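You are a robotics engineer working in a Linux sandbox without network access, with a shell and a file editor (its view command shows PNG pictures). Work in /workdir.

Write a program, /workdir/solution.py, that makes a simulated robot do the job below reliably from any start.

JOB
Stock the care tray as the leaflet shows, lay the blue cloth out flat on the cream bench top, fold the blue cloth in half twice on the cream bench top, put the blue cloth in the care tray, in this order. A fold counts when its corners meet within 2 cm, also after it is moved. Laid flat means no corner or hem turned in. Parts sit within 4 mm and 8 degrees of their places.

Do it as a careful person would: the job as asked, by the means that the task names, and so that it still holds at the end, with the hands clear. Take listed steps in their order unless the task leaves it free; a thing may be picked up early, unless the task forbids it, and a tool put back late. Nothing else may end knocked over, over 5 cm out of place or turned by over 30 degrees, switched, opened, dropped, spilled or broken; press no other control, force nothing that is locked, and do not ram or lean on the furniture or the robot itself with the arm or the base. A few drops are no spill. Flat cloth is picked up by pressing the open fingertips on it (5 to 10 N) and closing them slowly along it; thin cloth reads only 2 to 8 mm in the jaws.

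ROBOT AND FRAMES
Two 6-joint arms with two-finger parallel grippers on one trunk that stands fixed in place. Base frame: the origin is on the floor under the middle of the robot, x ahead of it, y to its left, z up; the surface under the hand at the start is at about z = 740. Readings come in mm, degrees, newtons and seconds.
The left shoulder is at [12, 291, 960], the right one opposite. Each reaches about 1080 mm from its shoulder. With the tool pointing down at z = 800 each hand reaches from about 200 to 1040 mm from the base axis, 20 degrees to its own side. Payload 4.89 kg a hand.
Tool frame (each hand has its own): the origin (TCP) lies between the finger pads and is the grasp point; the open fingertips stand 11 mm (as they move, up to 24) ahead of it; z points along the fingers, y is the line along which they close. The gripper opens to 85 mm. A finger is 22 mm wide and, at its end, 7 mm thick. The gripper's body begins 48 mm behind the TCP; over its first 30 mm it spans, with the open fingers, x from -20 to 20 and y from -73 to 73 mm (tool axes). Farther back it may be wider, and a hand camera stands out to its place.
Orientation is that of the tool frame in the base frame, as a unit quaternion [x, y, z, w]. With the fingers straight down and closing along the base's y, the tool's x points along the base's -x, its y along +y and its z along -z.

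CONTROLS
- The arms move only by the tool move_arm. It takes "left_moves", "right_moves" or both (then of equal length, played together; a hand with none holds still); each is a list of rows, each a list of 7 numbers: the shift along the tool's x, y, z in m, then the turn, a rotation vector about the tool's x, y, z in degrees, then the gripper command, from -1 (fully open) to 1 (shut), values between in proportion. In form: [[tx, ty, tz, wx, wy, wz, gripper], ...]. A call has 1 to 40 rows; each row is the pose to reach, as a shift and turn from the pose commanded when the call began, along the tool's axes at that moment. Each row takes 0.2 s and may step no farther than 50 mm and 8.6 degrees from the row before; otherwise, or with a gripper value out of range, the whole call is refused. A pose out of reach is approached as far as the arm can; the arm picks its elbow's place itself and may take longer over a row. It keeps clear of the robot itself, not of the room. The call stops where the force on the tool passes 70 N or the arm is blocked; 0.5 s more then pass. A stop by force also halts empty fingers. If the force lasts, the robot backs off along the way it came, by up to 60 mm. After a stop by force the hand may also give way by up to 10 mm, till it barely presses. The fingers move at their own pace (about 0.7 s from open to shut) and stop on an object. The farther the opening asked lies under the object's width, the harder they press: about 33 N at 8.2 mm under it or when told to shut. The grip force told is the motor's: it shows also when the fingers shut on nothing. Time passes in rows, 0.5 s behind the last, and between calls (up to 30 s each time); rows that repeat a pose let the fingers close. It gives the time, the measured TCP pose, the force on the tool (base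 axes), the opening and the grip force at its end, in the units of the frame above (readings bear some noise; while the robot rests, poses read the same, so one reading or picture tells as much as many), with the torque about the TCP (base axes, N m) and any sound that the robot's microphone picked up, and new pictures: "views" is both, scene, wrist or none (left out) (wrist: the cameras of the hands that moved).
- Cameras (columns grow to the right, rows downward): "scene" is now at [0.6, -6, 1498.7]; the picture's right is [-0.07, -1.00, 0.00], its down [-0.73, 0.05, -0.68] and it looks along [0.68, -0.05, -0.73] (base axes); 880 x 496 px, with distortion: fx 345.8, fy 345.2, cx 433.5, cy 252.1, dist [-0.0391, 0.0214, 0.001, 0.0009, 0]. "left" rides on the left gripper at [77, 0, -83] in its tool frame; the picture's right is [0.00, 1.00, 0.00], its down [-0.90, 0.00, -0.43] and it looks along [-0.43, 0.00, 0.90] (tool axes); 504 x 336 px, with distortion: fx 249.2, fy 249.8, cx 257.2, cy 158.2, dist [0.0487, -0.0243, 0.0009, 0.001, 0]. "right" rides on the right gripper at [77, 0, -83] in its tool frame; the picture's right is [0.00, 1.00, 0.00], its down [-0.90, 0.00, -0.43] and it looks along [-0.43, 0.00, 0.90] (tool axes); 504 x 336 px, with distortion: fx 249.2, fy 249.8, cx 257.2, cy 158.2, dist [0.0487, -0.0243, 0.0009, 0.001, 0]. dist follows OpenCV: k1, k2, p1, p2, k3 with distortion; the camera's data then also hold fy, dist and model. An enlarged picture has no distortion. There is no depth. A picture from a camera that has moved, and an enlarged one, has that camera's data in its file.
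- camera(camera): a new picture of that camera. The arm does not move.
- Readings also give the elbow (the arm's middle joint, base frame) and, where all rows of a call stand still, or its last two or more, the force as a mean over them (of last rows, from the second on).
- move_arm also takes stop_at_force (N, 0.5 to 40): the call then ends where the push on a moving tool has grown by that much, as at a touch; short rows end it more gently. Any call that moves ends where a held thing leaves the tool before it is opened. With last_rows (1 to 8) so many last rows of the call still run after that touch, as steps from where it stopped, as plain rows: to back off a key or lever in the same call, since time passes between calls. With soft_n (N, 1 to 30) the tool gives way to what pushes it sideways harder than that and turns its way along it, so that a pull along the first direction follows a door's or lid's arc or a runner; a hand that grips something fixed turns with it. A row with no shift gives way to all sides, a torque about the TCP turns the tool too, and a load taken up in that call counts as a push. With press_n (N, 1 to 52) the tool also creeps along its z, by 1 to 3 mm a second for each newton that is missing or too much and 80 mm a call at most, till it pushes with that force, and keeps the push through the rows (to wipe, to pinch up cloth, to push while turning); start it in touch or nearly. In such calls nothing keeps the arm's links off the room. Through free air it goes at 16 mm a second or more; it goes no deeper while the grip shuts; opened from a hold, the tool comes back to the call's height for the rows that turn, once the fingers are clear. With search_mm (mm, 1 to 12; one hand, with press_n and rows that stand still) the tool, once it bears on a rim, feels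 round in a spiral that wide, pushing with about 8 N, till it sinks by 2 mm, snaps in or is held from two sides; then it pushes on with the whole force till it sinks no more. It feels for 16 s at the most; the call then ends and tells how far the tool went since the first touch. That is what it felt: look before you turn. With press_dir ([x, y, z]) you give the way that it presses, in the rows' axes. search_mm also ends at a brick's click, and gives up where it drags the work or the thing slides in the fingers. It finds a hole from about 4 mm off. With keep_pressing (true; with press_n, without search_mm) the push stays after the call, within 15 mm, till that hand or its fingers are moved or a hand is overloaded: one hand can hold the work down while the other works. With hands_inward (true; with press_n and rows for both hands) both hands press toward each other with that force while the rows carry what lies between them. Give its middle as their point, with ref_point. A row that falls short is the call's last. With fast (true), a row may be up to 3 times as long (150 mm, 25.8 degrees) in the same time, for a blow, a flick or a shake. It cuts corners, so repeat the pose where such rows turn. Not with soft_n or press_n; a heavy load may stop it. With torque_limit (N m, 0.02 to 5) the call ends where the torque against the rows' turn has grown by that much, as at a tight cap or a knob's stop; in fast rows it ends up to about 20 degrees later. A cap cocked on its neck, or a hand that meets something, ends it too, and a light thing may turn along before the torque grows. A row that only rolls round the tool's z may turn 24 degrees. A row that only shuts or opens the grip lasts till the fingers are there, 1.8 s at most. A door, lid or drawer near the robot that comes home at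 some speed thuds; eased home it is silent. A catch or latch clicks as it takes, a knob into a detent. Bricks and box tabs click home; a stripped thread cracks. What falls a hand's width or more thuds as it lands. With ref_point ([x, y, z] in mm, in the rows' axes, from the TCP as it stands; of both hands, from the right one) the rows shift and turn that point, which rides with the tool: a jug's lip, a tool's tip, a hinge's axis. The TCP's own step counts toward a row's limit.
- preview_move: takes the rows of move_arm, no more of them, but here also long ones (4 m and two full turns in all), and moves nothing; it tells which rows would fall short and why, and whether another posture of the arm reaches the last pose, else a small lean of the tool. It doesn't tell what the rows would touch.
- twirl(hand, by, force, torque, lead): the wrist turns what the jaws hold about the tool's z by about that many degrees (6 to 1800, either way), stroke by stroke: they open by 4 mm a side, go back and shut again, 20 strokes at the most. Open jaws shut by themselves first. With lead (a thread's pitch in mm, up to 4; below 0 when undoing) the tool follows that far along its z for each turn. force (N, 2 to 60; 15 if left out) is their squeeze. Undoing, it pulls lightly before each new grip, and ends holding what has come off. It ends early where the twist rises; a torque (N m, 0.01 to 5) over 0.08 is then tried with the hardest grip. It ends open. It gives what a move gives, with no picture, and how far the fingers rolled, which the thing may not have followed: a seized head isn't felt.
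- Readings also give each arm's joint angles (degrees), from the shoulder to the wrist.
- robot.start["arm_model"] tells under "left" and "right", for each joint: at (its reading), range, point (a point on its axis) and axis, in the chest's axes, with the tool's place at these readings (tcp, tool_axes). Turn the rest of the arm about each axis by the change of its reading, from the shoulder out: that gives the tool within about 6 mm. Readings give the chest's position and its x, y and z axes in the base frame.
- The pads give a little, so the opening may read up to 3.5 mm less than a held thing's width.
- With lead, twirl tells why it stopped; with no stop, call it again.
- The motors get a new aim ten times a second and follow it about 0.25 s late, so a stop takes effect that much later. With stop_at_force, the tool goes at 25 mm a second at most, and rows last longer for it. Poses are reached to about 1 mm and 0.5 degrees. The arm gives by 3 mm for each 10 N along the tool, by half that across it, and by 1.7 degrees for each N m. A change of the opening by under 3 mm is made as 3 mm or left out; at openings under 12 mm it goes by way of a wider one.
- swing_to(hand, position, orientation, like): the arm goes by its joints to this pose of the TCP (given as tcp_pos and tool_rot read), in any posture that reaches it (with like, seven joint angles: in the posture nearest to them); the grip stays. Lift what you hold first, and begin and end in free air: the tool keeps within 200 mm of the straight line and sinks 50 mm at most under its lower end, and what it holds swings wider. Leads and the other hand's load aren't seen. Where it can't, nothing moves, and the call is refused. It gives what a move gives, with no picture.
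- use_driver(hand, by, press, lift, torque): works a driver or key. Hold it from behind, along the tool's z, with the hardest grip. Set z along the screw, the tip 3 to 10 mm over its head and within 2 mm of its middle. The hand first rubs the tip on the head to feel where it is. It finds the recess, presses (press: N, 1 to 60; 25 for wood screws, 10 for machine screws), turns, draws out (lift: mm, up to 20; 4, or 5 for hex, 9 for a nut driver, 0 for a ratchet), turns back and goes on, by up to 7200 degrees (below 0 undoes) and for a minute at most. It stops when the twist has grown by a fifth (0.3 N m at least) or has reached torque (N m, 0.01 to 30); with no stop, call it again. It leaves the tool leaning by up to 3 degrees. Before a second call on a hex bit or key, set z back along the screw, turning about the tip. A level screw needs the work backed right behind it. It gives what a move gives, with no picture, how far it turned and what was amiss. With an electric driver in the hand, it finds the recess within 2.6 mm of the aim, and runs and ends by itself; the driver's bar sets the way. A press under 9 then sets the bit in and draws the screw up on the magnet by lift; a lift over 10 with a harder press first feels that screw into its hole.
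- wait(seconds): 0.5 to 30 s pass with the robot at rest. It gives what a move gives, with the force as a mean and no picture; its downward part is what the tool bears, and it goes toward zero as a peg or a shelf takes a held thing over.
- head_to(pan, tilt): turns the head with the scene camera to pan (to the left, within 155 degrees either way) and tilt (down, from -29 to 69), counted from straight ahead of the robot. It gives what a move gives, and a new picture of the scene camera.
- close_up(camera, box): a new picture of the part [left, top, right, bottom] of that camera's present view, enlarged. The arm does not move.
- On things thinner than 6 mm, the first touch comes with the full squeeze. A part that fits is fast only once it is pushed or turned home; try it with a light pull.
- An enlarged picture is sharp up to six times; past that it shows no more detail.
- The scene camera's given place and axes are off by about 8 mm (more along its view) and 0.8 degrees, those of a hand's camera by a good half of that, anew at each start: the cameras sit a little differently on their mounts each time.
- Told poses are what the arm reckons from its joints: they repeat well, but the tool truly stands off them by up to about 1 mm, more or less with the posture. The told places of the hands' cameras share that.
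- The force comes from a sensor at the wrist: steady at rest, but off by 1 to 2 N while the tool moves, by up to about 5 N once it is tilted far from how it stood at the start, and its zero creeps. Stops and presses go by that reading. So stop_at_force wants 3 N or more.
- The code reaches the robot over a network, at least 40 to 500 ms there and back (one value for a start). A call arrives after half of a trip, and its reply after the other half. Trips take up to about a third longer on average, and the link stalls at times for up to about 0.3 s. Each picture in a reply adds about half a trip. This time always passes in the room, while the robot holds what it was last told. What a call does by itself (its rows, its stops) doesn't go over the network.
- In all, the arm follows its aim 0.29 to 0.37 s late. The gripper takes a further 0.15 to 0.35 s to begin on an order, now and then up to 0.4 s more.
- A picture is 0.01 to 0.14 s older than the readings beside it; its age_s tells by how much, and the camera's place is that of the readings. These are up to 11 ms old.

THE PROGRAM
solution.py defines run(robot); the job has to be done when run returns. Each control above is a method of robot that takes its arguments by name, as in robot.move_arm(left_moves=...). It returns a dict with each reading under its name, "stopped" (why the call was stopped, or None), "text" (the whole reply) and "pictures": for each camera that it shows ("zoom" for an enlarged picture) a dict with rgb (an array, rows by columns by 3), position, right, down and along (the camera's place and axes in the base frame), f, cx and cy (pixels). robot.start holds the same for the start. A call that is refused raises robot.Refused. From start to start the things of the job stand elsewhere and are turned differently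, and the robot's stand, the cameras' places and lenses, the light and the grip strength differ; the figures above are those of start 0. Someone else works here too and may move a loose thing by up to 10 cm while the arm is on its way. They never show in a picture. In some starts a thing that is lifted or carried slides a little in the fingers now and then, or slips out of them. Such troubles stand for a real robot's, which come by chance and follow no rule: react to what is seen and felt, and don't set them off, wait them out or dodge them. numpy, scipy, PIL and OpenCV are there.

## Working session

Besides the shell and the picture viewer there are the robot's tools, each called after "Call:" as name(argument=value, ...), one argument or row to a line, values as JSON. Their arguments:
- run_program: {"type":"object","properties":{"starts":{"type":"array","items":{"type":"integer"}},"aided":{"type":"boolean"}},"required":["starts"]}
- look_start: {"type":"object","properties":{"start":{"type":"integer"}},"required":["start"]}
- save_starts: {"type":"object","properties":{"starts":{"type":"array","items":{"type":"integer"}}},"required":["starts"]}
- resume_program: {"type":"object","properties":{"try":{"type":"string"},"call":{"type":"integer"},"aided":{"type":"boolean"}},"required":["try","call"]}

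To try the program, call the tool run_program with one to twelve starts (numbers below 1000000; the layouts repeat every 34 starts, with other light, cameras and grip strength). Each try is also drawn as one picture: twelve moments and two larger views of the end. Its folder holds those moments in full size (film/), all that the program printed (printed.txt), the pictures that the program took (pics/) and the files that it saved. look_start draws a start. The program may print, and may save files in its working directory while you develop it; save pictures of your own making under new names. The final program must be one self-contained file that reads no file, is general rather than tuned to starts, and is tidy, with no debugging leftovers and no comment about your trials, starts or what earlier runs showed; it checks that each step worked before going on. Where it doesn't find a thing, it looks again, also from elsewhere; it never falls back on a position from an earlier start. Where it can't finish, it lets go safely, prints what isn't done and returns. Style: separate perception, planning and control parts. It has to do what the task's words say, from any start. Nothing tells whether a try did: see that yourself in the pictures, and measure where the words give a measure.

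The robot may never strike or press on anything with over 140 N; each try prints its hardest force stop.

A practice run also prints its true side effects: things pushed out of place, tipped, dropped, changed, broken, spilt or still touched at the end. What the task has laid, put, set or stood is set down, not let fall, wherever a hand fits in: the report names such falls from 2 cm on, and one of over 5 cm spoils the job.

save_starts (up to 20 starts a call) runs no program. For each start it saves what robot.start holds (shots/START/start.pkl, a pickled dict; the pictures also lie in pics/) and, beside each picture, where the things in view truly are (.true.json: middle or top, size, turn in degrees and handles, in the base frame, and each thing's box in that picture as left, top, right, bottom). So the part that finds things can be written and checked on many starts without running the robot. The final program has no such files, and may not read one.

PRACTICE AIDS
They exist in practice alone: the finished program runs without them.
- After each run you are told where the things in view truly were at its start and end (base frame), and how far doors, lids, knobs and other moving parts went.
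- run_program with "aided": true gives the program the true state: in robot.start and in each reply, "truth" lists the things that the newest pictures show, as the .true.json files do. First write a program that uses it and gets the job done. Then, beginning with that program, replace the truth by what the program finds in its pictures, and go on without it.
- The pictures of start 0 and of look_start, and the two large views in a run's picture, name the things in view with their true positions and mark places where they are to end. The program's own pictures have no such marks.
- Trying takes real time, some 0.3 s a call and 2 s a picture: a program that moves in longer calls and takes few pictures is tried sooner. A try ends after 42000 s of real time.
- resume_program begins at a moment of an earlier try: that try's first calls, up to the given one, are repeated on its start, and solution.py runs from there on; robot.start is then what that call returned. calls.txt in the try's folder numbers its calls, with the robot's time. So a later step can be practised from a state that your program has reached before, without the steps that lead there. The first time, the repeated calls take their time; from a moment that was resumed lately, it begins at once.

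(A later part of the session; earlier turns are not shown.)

```bash
cd /workdir && cat src/q_cloth.py
```

```text
def part(stations, first, last):
    return {hand: poses[first:last] for hand, poses in stations.items()}


class ClothHandling:
    """Looks at the cloth, pinches it and lays it down."""

    def __init__(self, control, survey):
        self.control, self.survey, self.world, self.arms = control, survey, control.world, control.arms
        self.near = None

    def find(self):
        """Finds the cloth anywhere on the bench, from the head."""
        control, world = self.control, self.world
        control.rest()
        for aside in (0, 350, -350):
            view = control.turn_head(world.bench.point(250, aside))
            points = spot_cloth(view, self.survey.reference(view), world.bench)
            if points is not None:
                return at(points.mean(0), BENCH_Z)
        raise Trouble("the blue cloth was not found")

    def look(self, distance=480, height=2.0):
        """The cloth's whole outline, from a hand's camera."""
        control, views = self.control, []
        for attempt in range(5):
            if self.near is None:
                self.near, views = self.find(), []
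            hand = self.survey.overlook(self.near, distance + 20 * attempt, sights=(-18, -28, -5))
            if hand:
                box = self.near + 0.45 * distance * np.array([(x, y, 0) for x in (-1, 1) for y in (-1, 1)])
                whole = control.look(hand)
                views = [control.enlarge(whole, box), whole] + views
                outline = see_cloth(views, [self.survey.reference(view) for view in views], self.near, self.world.bench,
                                    BENCH_Z + height)
                if outline.whole:
                    self.near = at(outline.centre, BENCH_Z)
                    show(outline, views)
                    self.survey.watch_tray(whole)
                    self.survey.watch_edge(whole, self.near)
                    return outline
            self.near = at(outline.centre, BENCH_Z) if hand and outline.area > 4000 else None
        raise Trouble("the blue cloth could not be seen whole")

    def peer(self, outline, way):
        """A close look at the corner that points toward a bearing."""
        control, corner, view = self.control, outline.corner_toward(way), outline.view
        for hand, pose in plan_peering(self.arms, self.world, corner.point(-15, 0), corner.yaw)[:6]:
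            control.rest([OTHER[hand]])
            if not control.travel(hand, pose, FULL_OPENING):
                view = control.look_closely(hand, corner.point(-15, 0), 42)
                break
        report_peer(self, outline, view, corner)
        return CloseCorner(view, self.survey.reference(view), corner)

    def hover(self, poses, opening, height=HOVER):
        """Brings the hands over their poses; a hand without one goes to rest."""
        control = self.control
        control.rest([hand for hand in HANDS if hand not in poses])
        goals = {hand: Pose(pose.p + UP * height, pose.R) for hand, pose in poses.items()}
        for aside in (0, 90, 180):
            for hand in sorted(goals, key=lambda hand: norm(control.pose(hand).p - goals[hand].p)):
                back = unit(at(self.arms[hand].base - goals[hand].p)) + UP * 0.3
                control.travel(hand, Pose(goals[hand].p + aside * back, goals[hand].R), opening)
            stations = {hand: [control.pose(hand), goals[hand]] for hand in goals}
            if (max(norm(first.p - last.p) for first, last in stations.values()) < 1.1 * aside + 5
                    and clear_way(self.arms, self.world, stations)):
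                if not (aside and control.move({hand: [goal] for hand, goal in goals.items()})):
                    return True
        self.world.shunned += poses.values()
        note("NOHOVER")
        return False

    def unmoved(self, outline):
        """Whether the hands' cameras see the flat cloth where it was."""
        views = [self.control.look(hand) for hand in HANDS]
        return outline.agrees(views, [self.survey.reference(view) for view in views])

    def pinch(self, poses, opening, force=6, thickness=2.0):
        """Presses the open fingertips on the cloth and closes them. True if all hands have some of it."""
        control = self.control
        control.move({hand: [Pose(pose.p + UP * thickness, pose.R)] for hand, pose in poses.items()}, 18)
        control.play({hand: [control.pose(hand)] * 4 for hand in poses}, dict.fromkeys(poses, [opening] * 3 + [0.0]),
                     press_n=force)
        control.play({hand: [Pose(control.pose(hand).p + UP * 4, control.pose(hand).R)] * 3 for hand in poses})
        note("pinched", [(hand, control.opening(hand), control.state[hand + "_grip_force"], lean_of(poses[hand])) for hand in poses])
        return self.holding(poses)

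    def holding(self, hands):
        return all(self.control.asked[hand] < 1 < self.control.opening(hand) + 0.1 for hand in hands)

    def release(self, hands, opening=36.0, force=None):
        """Opens the fingers and lifts them; pressing while they open smooths out what they have gathered."""
        control = self.control
        if force:
            control.play({hand: [control.pose(hand)] * 3 for hand in hands}, dict.fromkeys(hands, (0.0, 0.0, opening)),
                         press_n=force)
        else:
            control.grip(hands, opening)
        control.lift(hands, 60, 20)

    def follow(self, stations, pace=30.0):
        """Carries the cloth through the stations. False if a hand has lost it or was stopped."""
        stopped = self.control.move(stations, pace)
        if stopped or not self.holding(stations): note("LOST", [self.control.opening(hand) for hand in stations])
        return not stopped and self.holding(stations)

    def shift(self, outline, stations):
        """Pins all layers of the cloth under the fingertips and slides it. False if it was left as it lay."""
        control = self.control
        if not (self.hover({hand: poses[0] for hand, poses in stations.items()}, 0.0) and self.unmoved(outline)):
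            return False
        control.move({hand: [Pose(poses[0].p + UP * 6, poses[0].R)] for hand, poses in stations.items()}, 18)
        legs = {hand: list(zip(poses, poses[1:])) for hand, poses in stations.items()}
        longest = max(apart(first.p, last.p) for first, last in itertools.chain(*legs.values()))
        count, paths = min(34 // len(legs["left"]), 2 + int(longest / 7)), {}
        for hand, poses in stations.items():
            path = [pose for leg in legs[hand] for pose in self.arms[hand].between(*leg, count)]
            paths[hand] = [Pose(pose.p + UP * 6, pose.R) for pose in [poses[0]] * 4 + path + [poses[-1]] * 2]
        control.play(paths, press_n=14)
        note("SHIFT", [(lean_of(p[0]), lean_of(p[-1]), control.pose(h).p - p[-1].p) for h, p in stations.items()])
        control.lift(HANDS, 50, 25)
        return True


class Spreading(ClothHandling):
    """Lays the cloth out flat."""

    def __init__(self, control, survey):
        super().__init__(control, survey)
        self.site = self.lines = self.planned_for = None
        self.marks, self.missed, self.random = [], [], np.random.default_rng(0)

    def choose_site(self):
        if self.planned_for is not self.world.tray:
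            self.site, self.planned_for = plan_site(self.arms, self.world), self.world.tray
            if self.site is None:
                raise Trouble("there is no room to spread the cloth")
            self.lines = trail_lines(self.arms, self.world, self.site)
            note("site", self.site.centre, self.site.yaw)

    def lay_flat(self, rounds=40):
        """Returns the outline of the flat cloth."""
        self.world.heap, areas, scrapes, curls = None, [], 0, 0
        for _ in range(rounds):
            outline = self.smooth(self.look())
            if curls < 4 and outline.is_open() and outline.area > 0.95 * CLOTH_SIDE ** 2 and self.uncurl(outline):
                curls += 1
                continue
            if outline.is_open() and outline.is_flat(2.5):
                note("FLAT")
                return outline
            scrapes = scrapes + 1 if scrapes < 2 and outline.is_open() and self.scrape(outline) else 0
            if scrapes:
                continue
            self.choose_site()
            areas, curls = areas + [outline.area] if len(self.marks) == 2 else [], 0
            stuck = len(areas) >= 3 and areas[-1] < min(1.05 * max(areas[:-2]), 0.75 * CLOTH_SIDE ** 2)
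            choices = choose_tips(outline, self.marks, self.missed, stuck, self.random)
            if not any(self.spread(outline, choice) if len(choice) == 2 else self.trail(*choice[0]) for choice in choices):
                raise Trouble("the cloth is out of reach")
        raise Trouble("the cloth is not laid out flat")

    def smooth(self, outline):
        """Draws the corners of an open cloth outward till it is flat. Returns its outline."""
        done = []
        while len(done) < 4 and outline.is_open():
            corners = outline.corners()
            if outline.is_flat() and not any(unsmoothed(corners, done)):
                break
            held = np.mean([mark.point for mark in self.marks], 0) if self.marks and not done else None
            plans = ((side, plan_smoothing(self.arms, self.world, outline, side, pull))
                     for side in smoothing_order(corners, held, done) for pull in (12, 4, 0))
            side, stations = next((plan for plan in plans if plan[1]), (0, None))
            if not stations:
                break
            done.append(bearing(corners[(side + 1) % 4] - corners[side]) - 90)
            note("SMOOTH", done[-1], own() is not None and [int(np.argmin(np.linalg.norm(own() - p[0].p, axis=1))) for p in stations.values()], apart(*[p.p for p in stations["left"][1:]]))
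            if self.hover({hand: poses[0] for hand, poses in stations.items()}, 0.0) and self.unmoved(outline):
                self.slide(stations)
            outline = self.look()
        return outline

    def slide(self, stations):
        """Slides the fingertips to their second station under a light push, skims on to their third, and pats there."""
        control = self.control
        control.move({hand: [Pose(poses[0].p + UP * 3, poses[0].R)] for hand, poses in stations.items()}, 18)
        shifts = {hand: poses[1].p - poses[0].p for hand, poses in stations.items()}
        shares = np.r_[0, 0, np.linspace(0, 1, 2 + int(max(map(norm, shifts.values())) / 5)), 1]
        control.play({hand: [Pose(control.pose(hand).p + share * shift, control.pose(hand).R) for share in shares]
                      for hand, shift in shifts.items()}, press_n=3)
        control.move({hand: [Pose(control.pose(hand).p + pose.p - poses[1].p + UP * 4.5, pose.R) for pose in poses[1:]]
                      for hand, poses in stations.items()}, 8)
        control.play({hand: [control.pose(hand)] * 3 for hand in stations}, press_n=6)
        control.lift(stations, 50, 25)

    def uncurl(self, outline):
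        """Bends back a corner that curls up, by gathering it a little between the fingertips.

        False if there is no such corner or no way to."""
        control, (wide, narrow) = self.control, UNCURLING
        for corner in sorted(outline.corners(), key=outline.bluntness, reverse=True):
            curled = self.peer(outline, bearing(corner - outline.centre)).height(outline) > HIGHEST_TIP
            stations = curled and plan_uncurling(self.arms, self.world, outline, corner)
            if curled: note("UNCURL", bool(stations))
            if stations and self.hover({hand: poses[0] for hand, poses in stations.items()}, wide):
                if self.unmoved(outline):
                    control.move(part(stations, 0, 1), 18)
                    control.move(part(stations, 1, None), 8)
                    for openings in ((wide, wide, wide, narrow), (narrow, narrow, wide)):
                        control.play({hand: [control.pose(hand)] * len(openings) for hand in stations},
                                     dict.fromkeys(stations, openings), press_n=6)
                    control.lift(stations, 60, 20)
                return True
        return False

    def scrape(self, outline):
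        """Lets a corner that is tucked under hang over the front edge and draws it back, which turns it out.

        False if there is no such corner or no way to."""
        arms, world, corners = self.arms, self.world, outline.corners()
        ear, index = max((outline.bluntness(corner), index) for index, corner in enumerate(corners))
        lanes = plan_lanes(arms, world, outline.centre, CLOTH_SIDE, CLOTH_SIDE, plan_fold) if ear >= SMALLEST_EAR else []
        shifts = [plan_shift(arms, world, np.roll(corners, -first, 0), lane)
                  for first in (index, index - 1) for lane in lanes[:1]]
        note("SCRAPE", ear, lanes, [bool(s) for s in shifts])
        if not any(shifts):
            return False
        self.marks = []
        if self.shift(outline, min(filter(None, shifts), key=lambda shift: shift[0])[1]):
            self.near, overhang = world.bench.point(HALF, lanes[0]), 1.4 * max(ear, 20) + 18
            outline = self.look()
            corners = np.array([outline.whole_corner(corner) for corner in corners_from(outline, world.bench.yaw + 180)])
            pull = abs(world.bench.local(corners[:2])[:, 0]).max() < 45 and plan_pull(arms, world, corners, overhang)
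            if pull and self.shift(outline, pull[1]):
                outline = self.look()
                draw = plan_draw_back(arms, world, corners_from(outline, world.bench.yaw + 180), overhang + 25)
                if draw:
                    self.shift(outline, draw[1])
        return True

    def take(self, stations, opening):
        """Pinches the cloth at the first stations. If that fails, notes where, and lets go."""
        control = self.control
        firsts = {hand: poses[0] for hand, poses in stations.items()}
        if self.hover(firsts, opening) and self.pinch(firsts, opening):
            self.missed, self.marks = [], []
            return True
        self.missed += [poses[0].p for hand, poses in stations.items() if not self.holding([hand])]
        shut = [hand for hand in stations if control.asked[hand] < 1]
        if shut:
            self.release(shut, opening)
        return False

    def trail(self, tip, belief):
        """Takes the cloth by a tip and trails it out on the bench. False if there is no way to."""
        stations = plan_trail(self.arms, self.world, self.lines, bite(self.world, tip, 20))
        note("TRAIL", tip.point, tip.angle, belief, stations and list(stations))
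        if stations and self.take(stations, TRAIL.opening):
            self.trail_along(stations, belief)
        return bool(stations)

    def trail_along(self, stations, belief):
        (hand, poses), = stations.items()
        laid = self.follow({hand: poses[1:-3]}) and self.follow({hand: poses[-3:]}, 25)
        if not laid and self.holding([hand]):
            self.lower(hand)
        self.release([hand])
        self.marks = [Mark(at(poses[-1].p, BENCH_Z), belief)] if laid else []
        self.near = at(poses[-1].p + poses[-3].p, 2 * BENCH_Z) / 2 if laid else None

    def lower(self, hand):
        now = self.control.pose(hand)
        self.control.move({hand: [Pose(at(now.p, min(now.p[2], BENCH_Z + 50)), now.R)]}, 25, stop_at_force=15)

    def recover(self):
        """After a carry has gone wrong: one hand lets go, and the other trails out what it still holds."""
        control = self.control
        keeper = max(HANDS, key=lambda hand: self.holding([hand]))
        control.grip([OTHER[keeper]], PINCH_OPENING)
        control.lift([OTHER[keeper]], 60)
        control.rest([OTHER[keeper]])
        self.choose_site()
        stations = self.holding([keeper]) and plan_trail_on(self.arms, self.world, self.lines, keeper, control.pose(keeper))
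        note("RECOVER", keeper, bool(stations))
        if stations:
            self.trail_along(stations, 0.5)
        else:
            if self.holding([keeper]):
                self.lower(keeper)
            self.release([keeper])
            self.near, self.marks = None, []

    def spread(self, outline, choice):
        """Takes the cloth by two tips, draws it taut and lays it on the site. False if there is no way to."""
        tips = [tip for tip, _ in choice]
        stations = plan_spread(self.arms, self.world, self.site, outline, tips)
        note("SPREAD", [(tip.point[:2], tip.angle, belief) for tip, belief in choice], apart(tips[0].point, tips[1].point), bool(stations))
        if stations and self.take(stations, SPREAD.opening):
            down = (self.follow({hand: poses[1:-3] for hand, poses in stations.items()})
                    and self.stretch({hand: poses[-4:] for hand, poses in stations.items()}))
            if down and self.follow({hand: poses[1:] for hand, poses in down.items()}, 25):
                self.release(HANDS, 48.0, 5)
                self.near = self.site.centre
                for hand, poses in stations.items():
                    belief = min(choice, key=lambda each: apart(each[0].point, poses[0].p))[1]
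                    self.marks.append(Mark(at(down[hand][-1].p, BENCH_Z), belief))
            else:
                self.recover()
        return bool(stations)

    def stretch(self, stations):
        """Parts the hands till the cloth pulls on them. Returns the stations for that span, or None if it is lost."""
        control = self.control
        slack = control.force("right") - control.force("left")
        for _ in range(15):
            wider = self.widened(stations, 6)
            if not wider:
                break
            control.move({hand: poses[:1] * 2 for hand, poses in wider.items()})
            tension = (control.force("right") - control.force("left") - slack) @ self.site.axes[1] / 2
            if not self.holding(HANDS):
                return None
            if tension < 1.5:
                stations = wider
            if tension > 0.6:
                break
        note("   tension", _, apart(stations["left"][-1].p, stations["right"][-1].p), tension if wider else None, control.opening("left"), control.opening("right"))
        return stations

    def widened(self, stations, extra):
        """The stations with the hands farther apart, by moving the hand that has more room. None if neither has."""
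        options = []
        for hand, side in (("left", 1), ("right", -1)):
            poses = [Pose(pose.p + side * extra * self.site.axes[1], pose.R) for pose in stations[hand]]
            room = min(min(self.arms[hand].slack(pose) for pose in poses), free_margin(self.world, at(poses[-1].p, BENCH_Z)) - 20)
            options.append((room, dict(stations, **{hand: poses})))
        room, wider = max(options, key=lambda option: option[0])
        return wider if room > 2 else None


class Folding(Spreading):
    """Folds the flat cloth twice and lays it in the tray."""
    STEPS = ("lay the cloth out flat", "fold it in half", "fold it in half again", "put it in the tray")

    def __init__(self, control, survey):
        super().__init__(control, survey)
        self.steps_done, self.turned = 0, 0.0

    def run(self, attempts=5):
        for attempt in range(attempts):
            try:
                return self.go_through()
            except Botched as botch:
                if attempt == attempts - 1:
                    raise
                note("BOTCHED", botch)
                print(f"Beginning again with the cloth: {botch}.")

    def go_through(self):
        self.steps_done, self.marks = 0, []
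        outline, ahead = self.lay_flat(), self.world.bench.yaw
        self.steps_done = 1
        outline = self.fold(outline, [ahead + 150, ahead + 210], 480)
        self.check(outline.is_oblong(HALF, CLOTH_SIDE, 17) and self.corners_meet(outline, ahead + 45, ahead - 45),
                   "the corners of the first fold do not meet")
        outline = self.fold(outline, [ahead + 90, ahead - 90], 400)
        self.check(outline.is_oblong(HALF, HALF, 11.5) and self.corners_meet(outline, ahead + wrap(self.turned) / 2),
                   "the corners of the second fold do not meet")
        outline, tips = self.stow(outline, self.turned)
        self.check(outline.is_oblong(HALF, HALF, 15) and self.world.tray.holds(outline.points)
                   and self.corners_meet(outline, tips), "it does not lie folded in the tray")

    def corners_meet(self, outline, *ways):
        return all(self.peer(outline, way).spread() < WIDEST_SPREAD for way in ways)

    def check(self, good, fault):
        if not good:
            raise Botched(fault)
        self.steps_done += 1

    def bring_to_edge(self, outline, sides, planner, distance):
        """Slides the cloth till a side that faces one of the bearings overhangs.

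        Returns its outline, and its corners as if none of them drooped."""
        arms, world, lanes = self.arms, self.world, None
        for _ in range(5):
            choices = [corners_from(outline, side) for side in sides]
            insets = world.bench.local(choices[0][:2])[:, 0]
            if lanes and abs(insets - 12).max() < 20:
                pulled = choices[0] - np.outer(insets[[0, 1, 1, 0]] + OVERHANG, world.bench.axes[0])
                pull = planner(arms, world, pulled) and plan_pull(arms, world, choices[0])
                if pull and self.shift(outline, pull[1]):
                    outline = self.look(distance)
                    return outline, np.vstack([pulled[:2], corners_from(outline, sides[0])[2:]])
                lanes = lanes[1:] + lanes[:1]
            lanes = lanes or plan_lanes(arms, world, outline.centre, *side_lengths(choices[0])[:2], planner)
            shifts = [(plan_shift(arms, world, corners, lane), side)
                      for corners, side in zip(choices, sides) for lane in lanes[:1]]
            if not any(shift for shift, _ in shifts):
                world.shunned = []
                raise Botched("the cloth cannot be slid to the bench's edge")
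            (_, stations), side = min((each for each in shifts if each[0]), key=lambda each: each[0][0])
            if self.shift(outline, stations):
                sides, self.turned = [world.bench.yaw + 180], self.turned + wrap(world.bench.yaw + 180 - side)
                self.near = world.bench.point(apart(*choices[0][1:3]) / 2, lanes[0])
            outline = self.look(distance)
            report("shifted", world.bench, outline)
        raise Botched("the cloth does not stay at the bench's edge")

    def take_hem(self, outline, sides, planner, distance):
        """Brings a side of the cloth to the edge and clasps it. Returns the planner's plan and the cloth's corners."""
        self.turned = 0.0
        for _ in range(4):
            outline, corners = self.bring_to_edge(outline, sides, planner, distance)
            plan = planner(self.arms, self.world, corners)
            if plan and self.clasp(outline, plan):
                self.world.shunned = []
                return plan, corners
            outline, sides = self.look(distance), [self.world.bench.yaw + 180]
        raise Botched("the hands do not get hold of the hem")

    def clasp(self, outline, plan):
        """Takes the overhanging hem between the fingers. Unless both hands have it, they back out again."""
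        control = self.control
        note("CLASP", plan.cost, self.world.bench.local(corners_from(outline, self.world.bench.yaw + 180))[:, :2].round(), "true", bl())
        if not (self.hover({hand: poses[0] for hand, poses in plan.coming.items()}, CLOSING[0], 0) and self.unmoved(outline)):
            return False
        stopped = control.move(part(plan.coming, 1, 2), 30) or control.move(part(plan.coming, 2, None), 9)
        if not stopped:
            note("scooped", ["%.0f/%.0f" % (math.degrees(math.asin(q[0].R[:, 2] @ self.world.bench.axes[1])), math.degrees(math.acos(abs(q[0].R[2, 1])))) for q in plan.going.values()])
            control.play({hand: poses + poses[-1:] for hand, poses in plan.closing.items()},
                         dict.fromkeys(HANDS, np.r_[CLOSING[1:], 0, 0]))
            note("clasped", [(control.opening(h), norm(control.force(h))) for h in HANDS], bl(True))
            if self.holding(HANDS):
                return True
        self.world.shunned += [plan.going[hand][0] for hand in HANDS if not self.holding([hand])]
        if not stopped:
            control.play({hand: poses[::-1] for hand, poses in plan.closing.items()}, dict.fromkeys(HANDS, CLOSING[::-1]))
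        control.move({hand: poses[1::-1] for hand, poses in plan.coming.items()}, 12)
        return False

    def carry(self, stations, pace):
        if not self.follow(stations, pace):
            self.recover()
            raise Botched("it has slipped from the fingers")

    def let_go(self, plan):
        self.control.move(part(plan.leaving, 0, 1), 2.1, dict.fromkeys(HANDS, PARTING))
        self.control.move(part(plan.leaving, 1, None), 8)

    def fold(self, outline, sides, distance):
        """Folds the cloth in half, from a side that faces one of the bearings. Returns its outline."""
        control = self.control
        plan, corners = self.take_hem(outline, sides, plan_fold, distance)
        self.carry(part(plan.going, 1, -2), 22)
        for hand, corner, side in (("left", corners[3], 1), ("right", corners[2], -1)):
            view = control.look(hand)
            drift = corner_drift(view, self.survey.reference(view), corner, self.world.bench.yaw + 45 * side)
            note("PIC", _N[0], "drift", drift, bl())
            for poses in (plan.going, plan.leaving):
                poses[hand] = [Pose(pose.p + drift, pose.R) for pose in poses[hand]]
        self.follow(part(plan.going, -2, None), 14)
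        note("down", bl(True))
        self.let_go(plan)
        self.near = np.average(corners, 0, (1, 1, 3, 3))
        outline = self.look(0.8 * distance)
        report("fold", self.world.bench, outline); note("at", bl())
        return outline

    def stow(self, outline, side):
        """Lays the folded cloth in the compartment, held by the side that faces so far round from its far one.

        Returns its outline, and the bearing of the corner between those two sides."""
        world = self.world
        plan, _ = self.take_hem(outline, [world.bench.yaw + side], plan_stowing, 300)
        self.carry(part(plan.going, 1, -DESCENT), 22)
        planned_for = world.tray
        self.survey.glance_at_tray()
        if world.tray is not planned_for:
            for hand, poses in itertools.product(HANDS, (plan.going, plan.leaving)):
                poses[hand] = moved_with(poses[hand][-1 - DESCENT:], planned_for, world.tray)
            if not clear_way(self.arms, world, {hand: plan.going[hand] + plan.leaving[hand] for hand in HANDS}):
                self.recover()
                raise Botched("the tray has been moved")
        self.carry(part(plan.going, -1 - DESCENT, -2), 14)
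        self.follow(part(plan.going, -2, None), 10)
        hung()
        self.let_go(plan)
        self.near = at(world.tray.compartment(), BENCH_Z)
        outline = self.look(330, 10)
        left = bearing(plan.going["left"][-1].p - plan.going["right"][-1].p)
        report("stow", self.world.bench, outline)
        return outline, left + 90 - wrap(side) / 2
```

```bash
cd /workdir && cat src/f_cloth.py && cat src/b_things.py | sed -n 1,60p && grep -n "WIDEST_SPREAD\|UNCURLING\|HIGHEST_TIP\|SMALLEST_EAR" src/*.py && cat src/r_run.py && cat exp/w1.py
```

```text
def blueness(view, reference, points):
    """About 1 where the view shows the cloth's colour at the points, about 0 elsewhere, NaN out of sight."""
    shade = shades(view.colours(points), reference)
    return np.minimum((shade[..., 2] - shade[..., 1]) / 0.76, shade[..., 2] / 0.3)


def largest_part(mask):
    labels, count = ndimage.label(mask)
    return labels == 1 + np.argmax(np.bincount(labels.ravel())[1:]) if count else mask


def spot_cloth(view, reference, bench):
    """Points of the bench top that the cloth covers in a view from afar."""
    corners = [bench.point(u, v) for u in (-20, BENCH_DEPTH) for v in (-BENCH_WIDTH / 2, BENCH_WIDTH / 2)]
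    plan = Plan(np.min(corners, 0), np.max(corners, 0), BENCH_Z + 10, 5.0)
    blue = (np.nan_to_num(blueness(view, reference, plan.points)) > 0.55) & (bench.inset(plan.points) > 0)
    points = plan.points[largest_part(ndimage.binary_opening(blue))]
    return points if len(points) > 150 else None


# A corner that lacks this much of its tip is turned in.
SMALLEST_EAR = 8.0
# A corner whose tip stands higher than this would be turned in by a clasp.
HIGHEST_TIP = 8.0
# Corners meet if they are seen no farther apart than this.
WIDEST_SPREAD = 27.0
# A place to pinch, with the bearing from there into the cloth.
Pinch = namedtuple("Pinch", "point inward")
# A point of the outline: its index there, its angle, and how much it is like a corner that lies flat (0 to 1).
Tip = namedtuple("Tip", "point inward index angle squareness")


class Outline:
    """The cloth as seen from above: points 1 mm apart, running anticlockwise, with the closest view of it."""

    def __init__(self, plan, blue, view):
        mask = ndimage.binary_fill_holes(largest_part(ndimage.binary_opening(np.nan_to_num(blue) > 0.5)))
        self.area, self.view = float(mask.sum()) * plan.step ** 2, view
        self.whole = self.area > 4000 and not (ndimage.binary_dilation(mask, iterations=5) & np.isnan(blue)).any()
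        if self.area > 500:
            self.centre = plan.points[mask].mean(0)
            border = max(cv2.findContours(mask.astype(np.uint8), cv2.RETR_EXTERNAL, cv2.CHAIN_APPROX_NONE)[0], key=len)
            points = plan.place(ndimage.gaussian_filter1d(border[:, 0, ::-1].astype(float), 1.0, axis=0, mode="wrap"))
            if np.cross(points - self.centre, np.roll(points, -1, 0) - self.centre)[:, 2].sum() < 0:
                points = points[::-1]
            runs = np.cumsum(np.linalg.norm(points - np.roll(points, 1, 0), axis=1))
            self.points = np.column_stack([np.interp(np.arange(runs[-1]), runs, each, period=runs[-1]) for each in points.T])
            self.tips = self._tips()

    def run(self, first, count):
        return self.points[(first + np.arange(min(count, 0), max(count, 0))) % len(self.points)]

    def _tips(self):
        ahead, behind = (np.roll(self.points, shift, 0) - self.points for shift in (-25, 25))
        angles = np.degrees(np.arctan2(np.cross(ahead, behind)[:, 2], (ahead * behind).sum(1))) % 360
        tips = []
        for index in np.flatnonzero((angles == ndimage.minimum_filter1d(angles, 41, mode="wrap")) & (angles < 148)):
            point = self.points[index]
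            legs = [self.run(index + 8 * way, 70 * way) for way in (1, -1)]
            lines = [fit_line(leg) for leg in legs]
            ways = [way * np.sign(way @ (middle - point)) for middle, way in lines]
            angle = (bearing(ways[1]) - bearing(ways[0])) % 360
            bent = max(abs(np.cross(np.vstack([leg, point]) - middle, way)[:, 2]).max()
                       for leg, (middle, way) in zip(legs, lines))
            squareness = math.exp(-0.5 * ((angle - 90) / 12) ** 2 - 0.5 * (bent / 5) ** 2)
            tips.append(Tip(point, bearing(ahead[index]) + angles[index] / 2, int(index), float(angles[index]), squareness))
        return tips

    def edge(self, index):
        """Any point of the outline, as a tip."""
        points = self.run(index - 15, 31)
        return Tip(points[15], bearing(points[-1] - points[0]) + 90, index % len(self.points), 180.0, 0.0)

    def bulge(self, first, last):
        """How far the outline strays from the straight line, on its way from one tip to another."""
        points = self.run(first.index, (last.index - first.index) % len(self.points))
        return float(abs(np.cross(points - first.point, unit(last.point - first.point))[:, 2]).max())

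    def quadrangle(self):
        """The corners of the four lines that fit the outline, anticlockwise, and the outline's distances from them."""
        box = cv2.boxPoints(cv2.minAreaRect(self.points[:, :2].astype(np.float32)))
        corners = sorted((at(corner, self.centre[2]) for corner in box), key=lambda corner: bearing(corner - self.centre))
        for _ in range(3):
            sides = np.array([side_distance(self.points, corners[i], corners[(i + 1) % 4]) for i in range(4)])
            lines = []
            for i in range(4):
                own = self.points[sides.argmin(0) == i]
                lines.append(fit_line(own, 3.0) if len(own) > 10 else (corners[i], unit(corners[(i + 1) % 4] - corners[i])))
            corners = [meeting(lines[i - 1], lines[i]) for i in range(4)]
        return np.array(corners), np.min([side_distance(self.points, corners[i - 1], corners[i]) for i in range(4)], 0)

    def index_of(self, point):
        return int(np.argmin(np.linalg.norm(self.points - point, axis=1)))

    def nearest(self, point):
        return self.points[self.index_of(point)]

    def corners(self):
        """Its four corners, anticlockwise, on the bench top; of a corner that is turned in, the middle of the crease."""
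        corners = []
        for corner in self.quadrangle()[0]:
            outermost, nearest = self.points[np.argmax(self.points @ unit(corner - self.centre))], self.nearest(corner)
            corners.append(at(nearest if apart(nearest, corner) > 7 and (corner - outermost) @ (corner - self.centre) > 0
                              else outermost, BENCH_Z))
        return np.array(corners)

    def whole_corner(self, corner):
        """Where the hems beside a corner meet."""
        index = self.index_of(corner)
        for skipped in (24, 45):
            hems = [fit_line(self.run(index + skipped * way, 40 * way)) for way in (1, -1)]
            if abs(hems[0][1] @ hems[1][1]) < 0.45:
                break
        return at(meeting(*hems), BENCH_Z)

    def bluntness(self, corner):
        """How much is missing of the tip at a corner."""
        tip = self.whole_corner(corner)
        return apart(self.nearest(tip), tip) * np.sign((tip - corner) @ at(corner - self.centre))

    def is_open(self):
        """Whether it shows four corners, so that smoothing can do the rest."""
        corners = self.corners()
        return (self.area > 0.82 * CLOTH_SIDE ** 2 and min(side_lengths(corners)) > 0.8 * CLOTH_SIDE
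                and max(map(self.bluntness, corners)) < 50)

    def is_flat(self, leeway=0.0):
        """Whether it is the whole square, with no corner or hem turned in."""
        corners = self.corners()
        return (self.area > (CLOTH_SIDE - 1.5 - leeway) ** 2 and min(side_lengths(corners)) > CLOTH_SIDE - 5 - 2 * leeway
                and abs(apart(*corners[::2]) - apart(*corners[1::2])) < 14 + 6 * leeway
                and max(map(self.bluntness, corners)) < SMALLEST_EAR)

    def corner_toward(self, way):
        """The corner that points most nearly toward a bearing, as a frame whose u points out of it."""
        corners = self.quadrangle()[0]
        corners = np.roll(corners, -np.argmax(corners @ heading(way)), 0)
        return Placed(corners[0], bearing(unit(corners[0] - corners[1]) + unit(corners[0] - corners[3])))

    def is_oblong(self, width, length, leeway):
        """Whether it has the shape of the cloth folded to this size."""
        sides = np.array(side_lengths(self.quadrangle()[0]))
        excess = min((np.roll(sides, first) - (width, length) * 2 for first in (0, 1)), key=norm)
        return -16 < excess.min() and excess.max() < leeway and 0.93 < self.area / (width * length) < 1.14

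    def agrees(self, views, references):
        """Whether the views show the cloth just inside this outline and none just outside it."""
        points = self.points[::5]
        outward = np.cross(np.roll(points, -2, 0) - np.roll(points, 2, 0), UP)
        outward *= 9 / np.linalg.norm(outward, axis=1, keepdims=True)
        wrong, seen = 0, 0
        for view, reference in zip(views, references):
            shown = view.shows(points - outward) & view.shows(points + outward)
            bare = likeness(shades(view.colours(points - outward), reference), "bench") > 0.1
            wrong += (shown & (bare | (blueness(view, reference, points + outward) > 0.7))).sum()
            seen += shown.sum()
        note("agrees", wrong, seen)
        return wrong <= 0.3 * seen


class CloseCorner:
    """A corner of the cloth, seen closely from a little beyond it."""

    def __init__(self, view, reference, frame):
        square, steps = Placed(frame.centre, frame.yaw - 45), np.arange(-42, 16, 0.25)
        self.view, self.frame = view, frame
        self.points = square.centre + steps[:, None, None] * square.axes[0] + steps[:, None] * square.axes[1]
        blue = np.nan_to_num(blueness(view, reference, self.points)) > 0.45
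        self.cloth = ndimage.binary_fill_holes(largest_part(ndimage.binary_opening(blue, iterations=2)))

    def outermost(self, mask, turn=0):
        points = self.points[mask] if mask.any() else self.points[0, :1]
        return points[np.argmax(points @ heading(self.frame.yaw + turn))]

    def height(self, outline):
        """How high the tip stands, by how far from here the outline shows it."""
        tips = self.frame.local(self.outermost(self.cloth))[0], self.frame.local(outline.points)[:, 0].max()
        eyes = self.frame.local(np.array([self.view.eye, outline.view.eye]))
        slopes = (tips - eyes[:, 0]) / eyes[:, 2]
        return (tips[1] - tips[0]) / max(slopes[1] - slopes[0], 0.3)

    def hems(self):
        """Where the shading of the cloth changes sharply along a line."""
        inner = ndimage.binary_erosion(self.cloth, iterations=4, border_value=1)
        nearest = ndimage.distance_transform_edt(~inner, return_indices=True)[1]
        shading = np.nan_to_num(tones(self.view.colours(self.points) @ (0.2, 0.4, 0.4)))
        shading = np.where(inner, shading, ndimage.uniform_filter(shading[tuple(nearest)], 5))
        across, along = np.mgrid[-20:21, -20:21]
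        steps = np.zeros(shading.shape)
        for x, y, _ in map(heading, range(0, 180, 10)):
            u, v = (x * across + y * along) / 1.3, (x * along - y * across) / 8
            steps = np.maximum(steps, abs(cv2.filter2D(shading, -1, u * np.exp(-0.5 * (u * u + v * v)))))
        grain = np.median(steps[inner]) if inner.any() else 0.0
        return (steps > 2.4 * grain) & (steps > 0.4 * ndimage.maximum_filter(steps, 13))

    def top_layer(self):
        labels = ndimage.label(ndimage.distance_transform_edt(self.cloth & ~self.hems()) > 6)[0]
        counts = np.bincount(labels[:50, :50].ravel(), minlength=2)
        return ndimage.binary_dilation(labels == 1 + np.argmax(counts[1:]), np.ones((3, 3)), iterations=8) & self.cloth

    def spread(self):
        """How far apart the tips of the layers are seen."""
        tips = [self.outermost(self.cloth, turn) for turn in (-30, 30)] + [self.outermost(self.top_layer())]
        return max(side_lengths(np.array(tips)))


def corners_from(outline, side):
    """The outline's corners, beginning with those of the side that faces a bearing."""
    corners = outline.corners()
    facings = [bearing(last - first) - 90 for first, last in zip(corners, np.roll(corners, -1, 0))]
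    return np.roll(corners, -np.argmin(abs(wrap(np.array(facings) - side))), 0)


def side_lengths(corners):
    return [apart(first, last) for first, last in zip(corners, np.roll(corners, -1, 0))]


def fit_line(points, tolerance=None):
    """A point of the best line and its direction; with a tolerance, points farther off count less."""
    weights = np.ones(len(points))
    for _ in range(4 if tolerance else 1):
        middle = weights @ points / weights.sum()
        way = np.linalg.svd((points - middle) * np.sqrt(weights)[:, None], full_matrices=False)[2][0]
        weights = 1 / (1 + (np.cross(points - middle, way)[:, 2] / (tolerance or 1)) ** 2) ** 2
    return middle, way


def meeting(first, second):
    return first[0] + first[1] * cross(second[0] - first[0], second[1])[2] / (cross(first[1], second[1])[2] or 1e-6)


def side_distance(points, first, last):
    share = np.clip((points - first) @ (last - first) / max(norm(last - first) ** 2, 1e-6), 0, 1)
    return np.linalg.norm(points - first - share[:, None] * (last - first), axis=1)


def see_cloth(views, references, near, bench, z=BENCH_Z + 2):
    """The cloth's outline from views that may each show a part of it; the first view that shows a place counts."""
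    plan = Plan.around(near, 380, z, 1.0)
    blue = np.full(plan.points.shape[:2], np.nan)
    for view, reference in zip(views, references):
        seen = blueness(view, reference, plan.points)
        seen[~(view.shows(plan.points))] = np.nan
        blue = np.where(np.isnan(blue), seen, blue)
    blue[bench.inset(plan.points) < -40] = 0
    return Outline(plan, blue, views[0])


def corner_drift(view, reference, corner, outward):
    """How far a corner of the cloth, which points toward a bearing, has moved. Nothing if it is not in plain sight."""
    plan = Plan.around(corner, 28, BENCH_Z + 2, 0.5)
    blue = np.nan_to_num(blueness(view, reference, plan.points)) > 0.5
    points = plan.points[largest_part(ndimage.binary_opening(blue, iterations=3))]
    if len(points) > 200:
        tip = points[np.argmax(points @ heading(outward))]
        if apart(tip, corner) < 22 and view.shows(ring(tip, 5, 8)[0]).all():
            return at(tip - corner)
    return np.zeros(3)


# ======================================================================================
# The things of the job
# ======================================================================================

# bands: (from height, to height, radius at the lower end, at the upper end, colour);
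# hole: its place in the tray; hold: height of the grasp;
# label: lower and upper end of its white field, and the angle that it spans.
Kind = namedtuple("Kind", "name radius height bands hole hold label")

LEAFLET_ORDER = (
    Kind("worktop oil bottle", 20.0, 106.0,
         ((0, 77, 20, 20, "brown"), (77, 91, 20, 10, "brown"), (91, 106, 10.5, 10.5, "black")),
         (105.0, 78.0), 65.0, (30, 50, 151)),
    Kind("wood soap bottle", 16.0, 98.0,
         ((0, 72, 16, 16, "green"), (72, 83, 16, 10, "green"), (83, 98, 10.5, 10.5, "white")),
         (105.0, 26.0), 58.0, (30, 51, 151)),
    Kind("beeswax jar", 24.0, 52.0,
         ((0, 39, 23.5, 23.5, "gold"), (39, 52, 24, 24, "gold")), (105.0, -31.0), 51.0, (7, 23, 149)),
    Kind("touch-up stick", 10.5, 70.0,
         ((0, 50, 10.5, 10.5, "red"), (50, 70, 10.5, 10.5, "red")), (79.0, -87.0), 60.0, None),
    Kind("touch-up pen", 7.0, 72.0,
         ((0, 52, 7, 7, "white"), (52, 72, 7, 7, "black")), (131.0, -87.0), 62.0, None),
)

BENCH_Z = 740.0
BENCH_WIDTH, BENCH_DEPTH = 1300.0, 800.0


class Placed:
    """Something that stands on the bench: u runs along its yaw, v to the left of that."""

    def __init__(self, centre, yaw):
        self.centre, self.yaw = np.array(centre, float), float(yaw)
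        self.axes = np.array([heading(yaw), heading(yaw + 90), UP])

    def point(self, u, v, height=0.0):
        return self.centre + np.array([u, v, height], float) @ self.axes

    def local(self, points):
        return (np.asarray(points, float) - self.centre) @ self.axes.T

    def box_distance(self, points, low, high):
        """Distance from a box given in own axes; negative inside."""
        local = self.local(points)
        out = np.maximum(np.array(low) - local, local - np.array(high))
        return np.linalg.norm(np.maximum(out, 0), axis=-1) + np.minimum(out.max(-1), 0)


def moved_with(poses, before, after):
    """The poses, as they lie to a thing that has been moved."""
    turn = after.axes.T @ before.axes
    return [Pose(after.point(*before.local(pose.p)), turn @ pose.R) for pose in poses]


class Bench(Placed):
    """Placed by the middle of its front edge."""

    def inset(self, points):
src/f_cloth.py:24:SMALLEST_EAR = 8.0
src/f_cloth.py:26:HIGHEST_TIP = 8.0
src/f_cloth.py:28:WIDEST_SPREAD = 27.0
src/f_cloth.py:134:                and max(map(self.bluntness, corners)) < SMALLEST_EAR)
src/i_cloth_plans.py:5:UNCURLING = (34.0, 16.0)
src/i_cloth_plans.py:317:        pose = pinch_pose(arms[hand], world, tip - heading(outward) * 25, outward + turn, UNCURLING[0])
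src/q_cloth.py:203:        control, (wide, narrow) = self.control, UNCURLING
src/q_cloth.py:205:            curled = self.peer(outline, bearing(corner - outline.centre)).height(outline) > HIGHEST_TIP
src/q_cloth.py:225:        lanes = plan_lanes(arms, world, outline.centre, CLOTH_SIDE, CLOTH_SIDE, plan_fold) if ear >= SMALLEST_EAR else []
src/q_cloth.py:377:        return all(self.peer(outline, way).spread() < WIDEST_SPREAD for way in ways)


def let_go_of_all(stocking, folding):
    """Sets down whatever the hands hold and takes them out of the way."""
    control = stocking.control
    for hand in HANDS:
        if control.loads[hand]:
            stocking.put_down(hand)
        elif folding.holding([hand]):
            folding.lower(hand)
            folding.release([hand])
    control.rest()


def run(robot):
    world = World()
    control = Control(robot, world)
    survey = Survey(control)
    stocking, folding = Stocking(control, survey), Folding(control, survey)
    try:
        survey.first_look()
        stocking.run()
        save_cal(robot, control, survey); note("STOCKED")
        folding.run()
        note("DONE")
        print("Done: the tray is stocked, and the cloth lies folded in it.")
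    except Exception as trouble:
        note(traceback.format_exc())
        undone = [f"put the {kind.name} in its hole" for kind in world.empty_holes()] + list(Folding.STEPS[folding.steps_done:])
        print(f"Stopped: {trouble}. Not done: {'; '.join(undone)}.")
    try:
        let_go_of_all(stocking, folding)
    except robot.Refused as refusal:
        print(f"The hands could not be taken clear: {refusal}")
_look = ClothHandling.look
def _timed(self, *a):
    if self.control.state["clock"] > 1300: raise Trouble("practice time cap")
    return _look(self, *a)
ClothHandling.look = _timed
```

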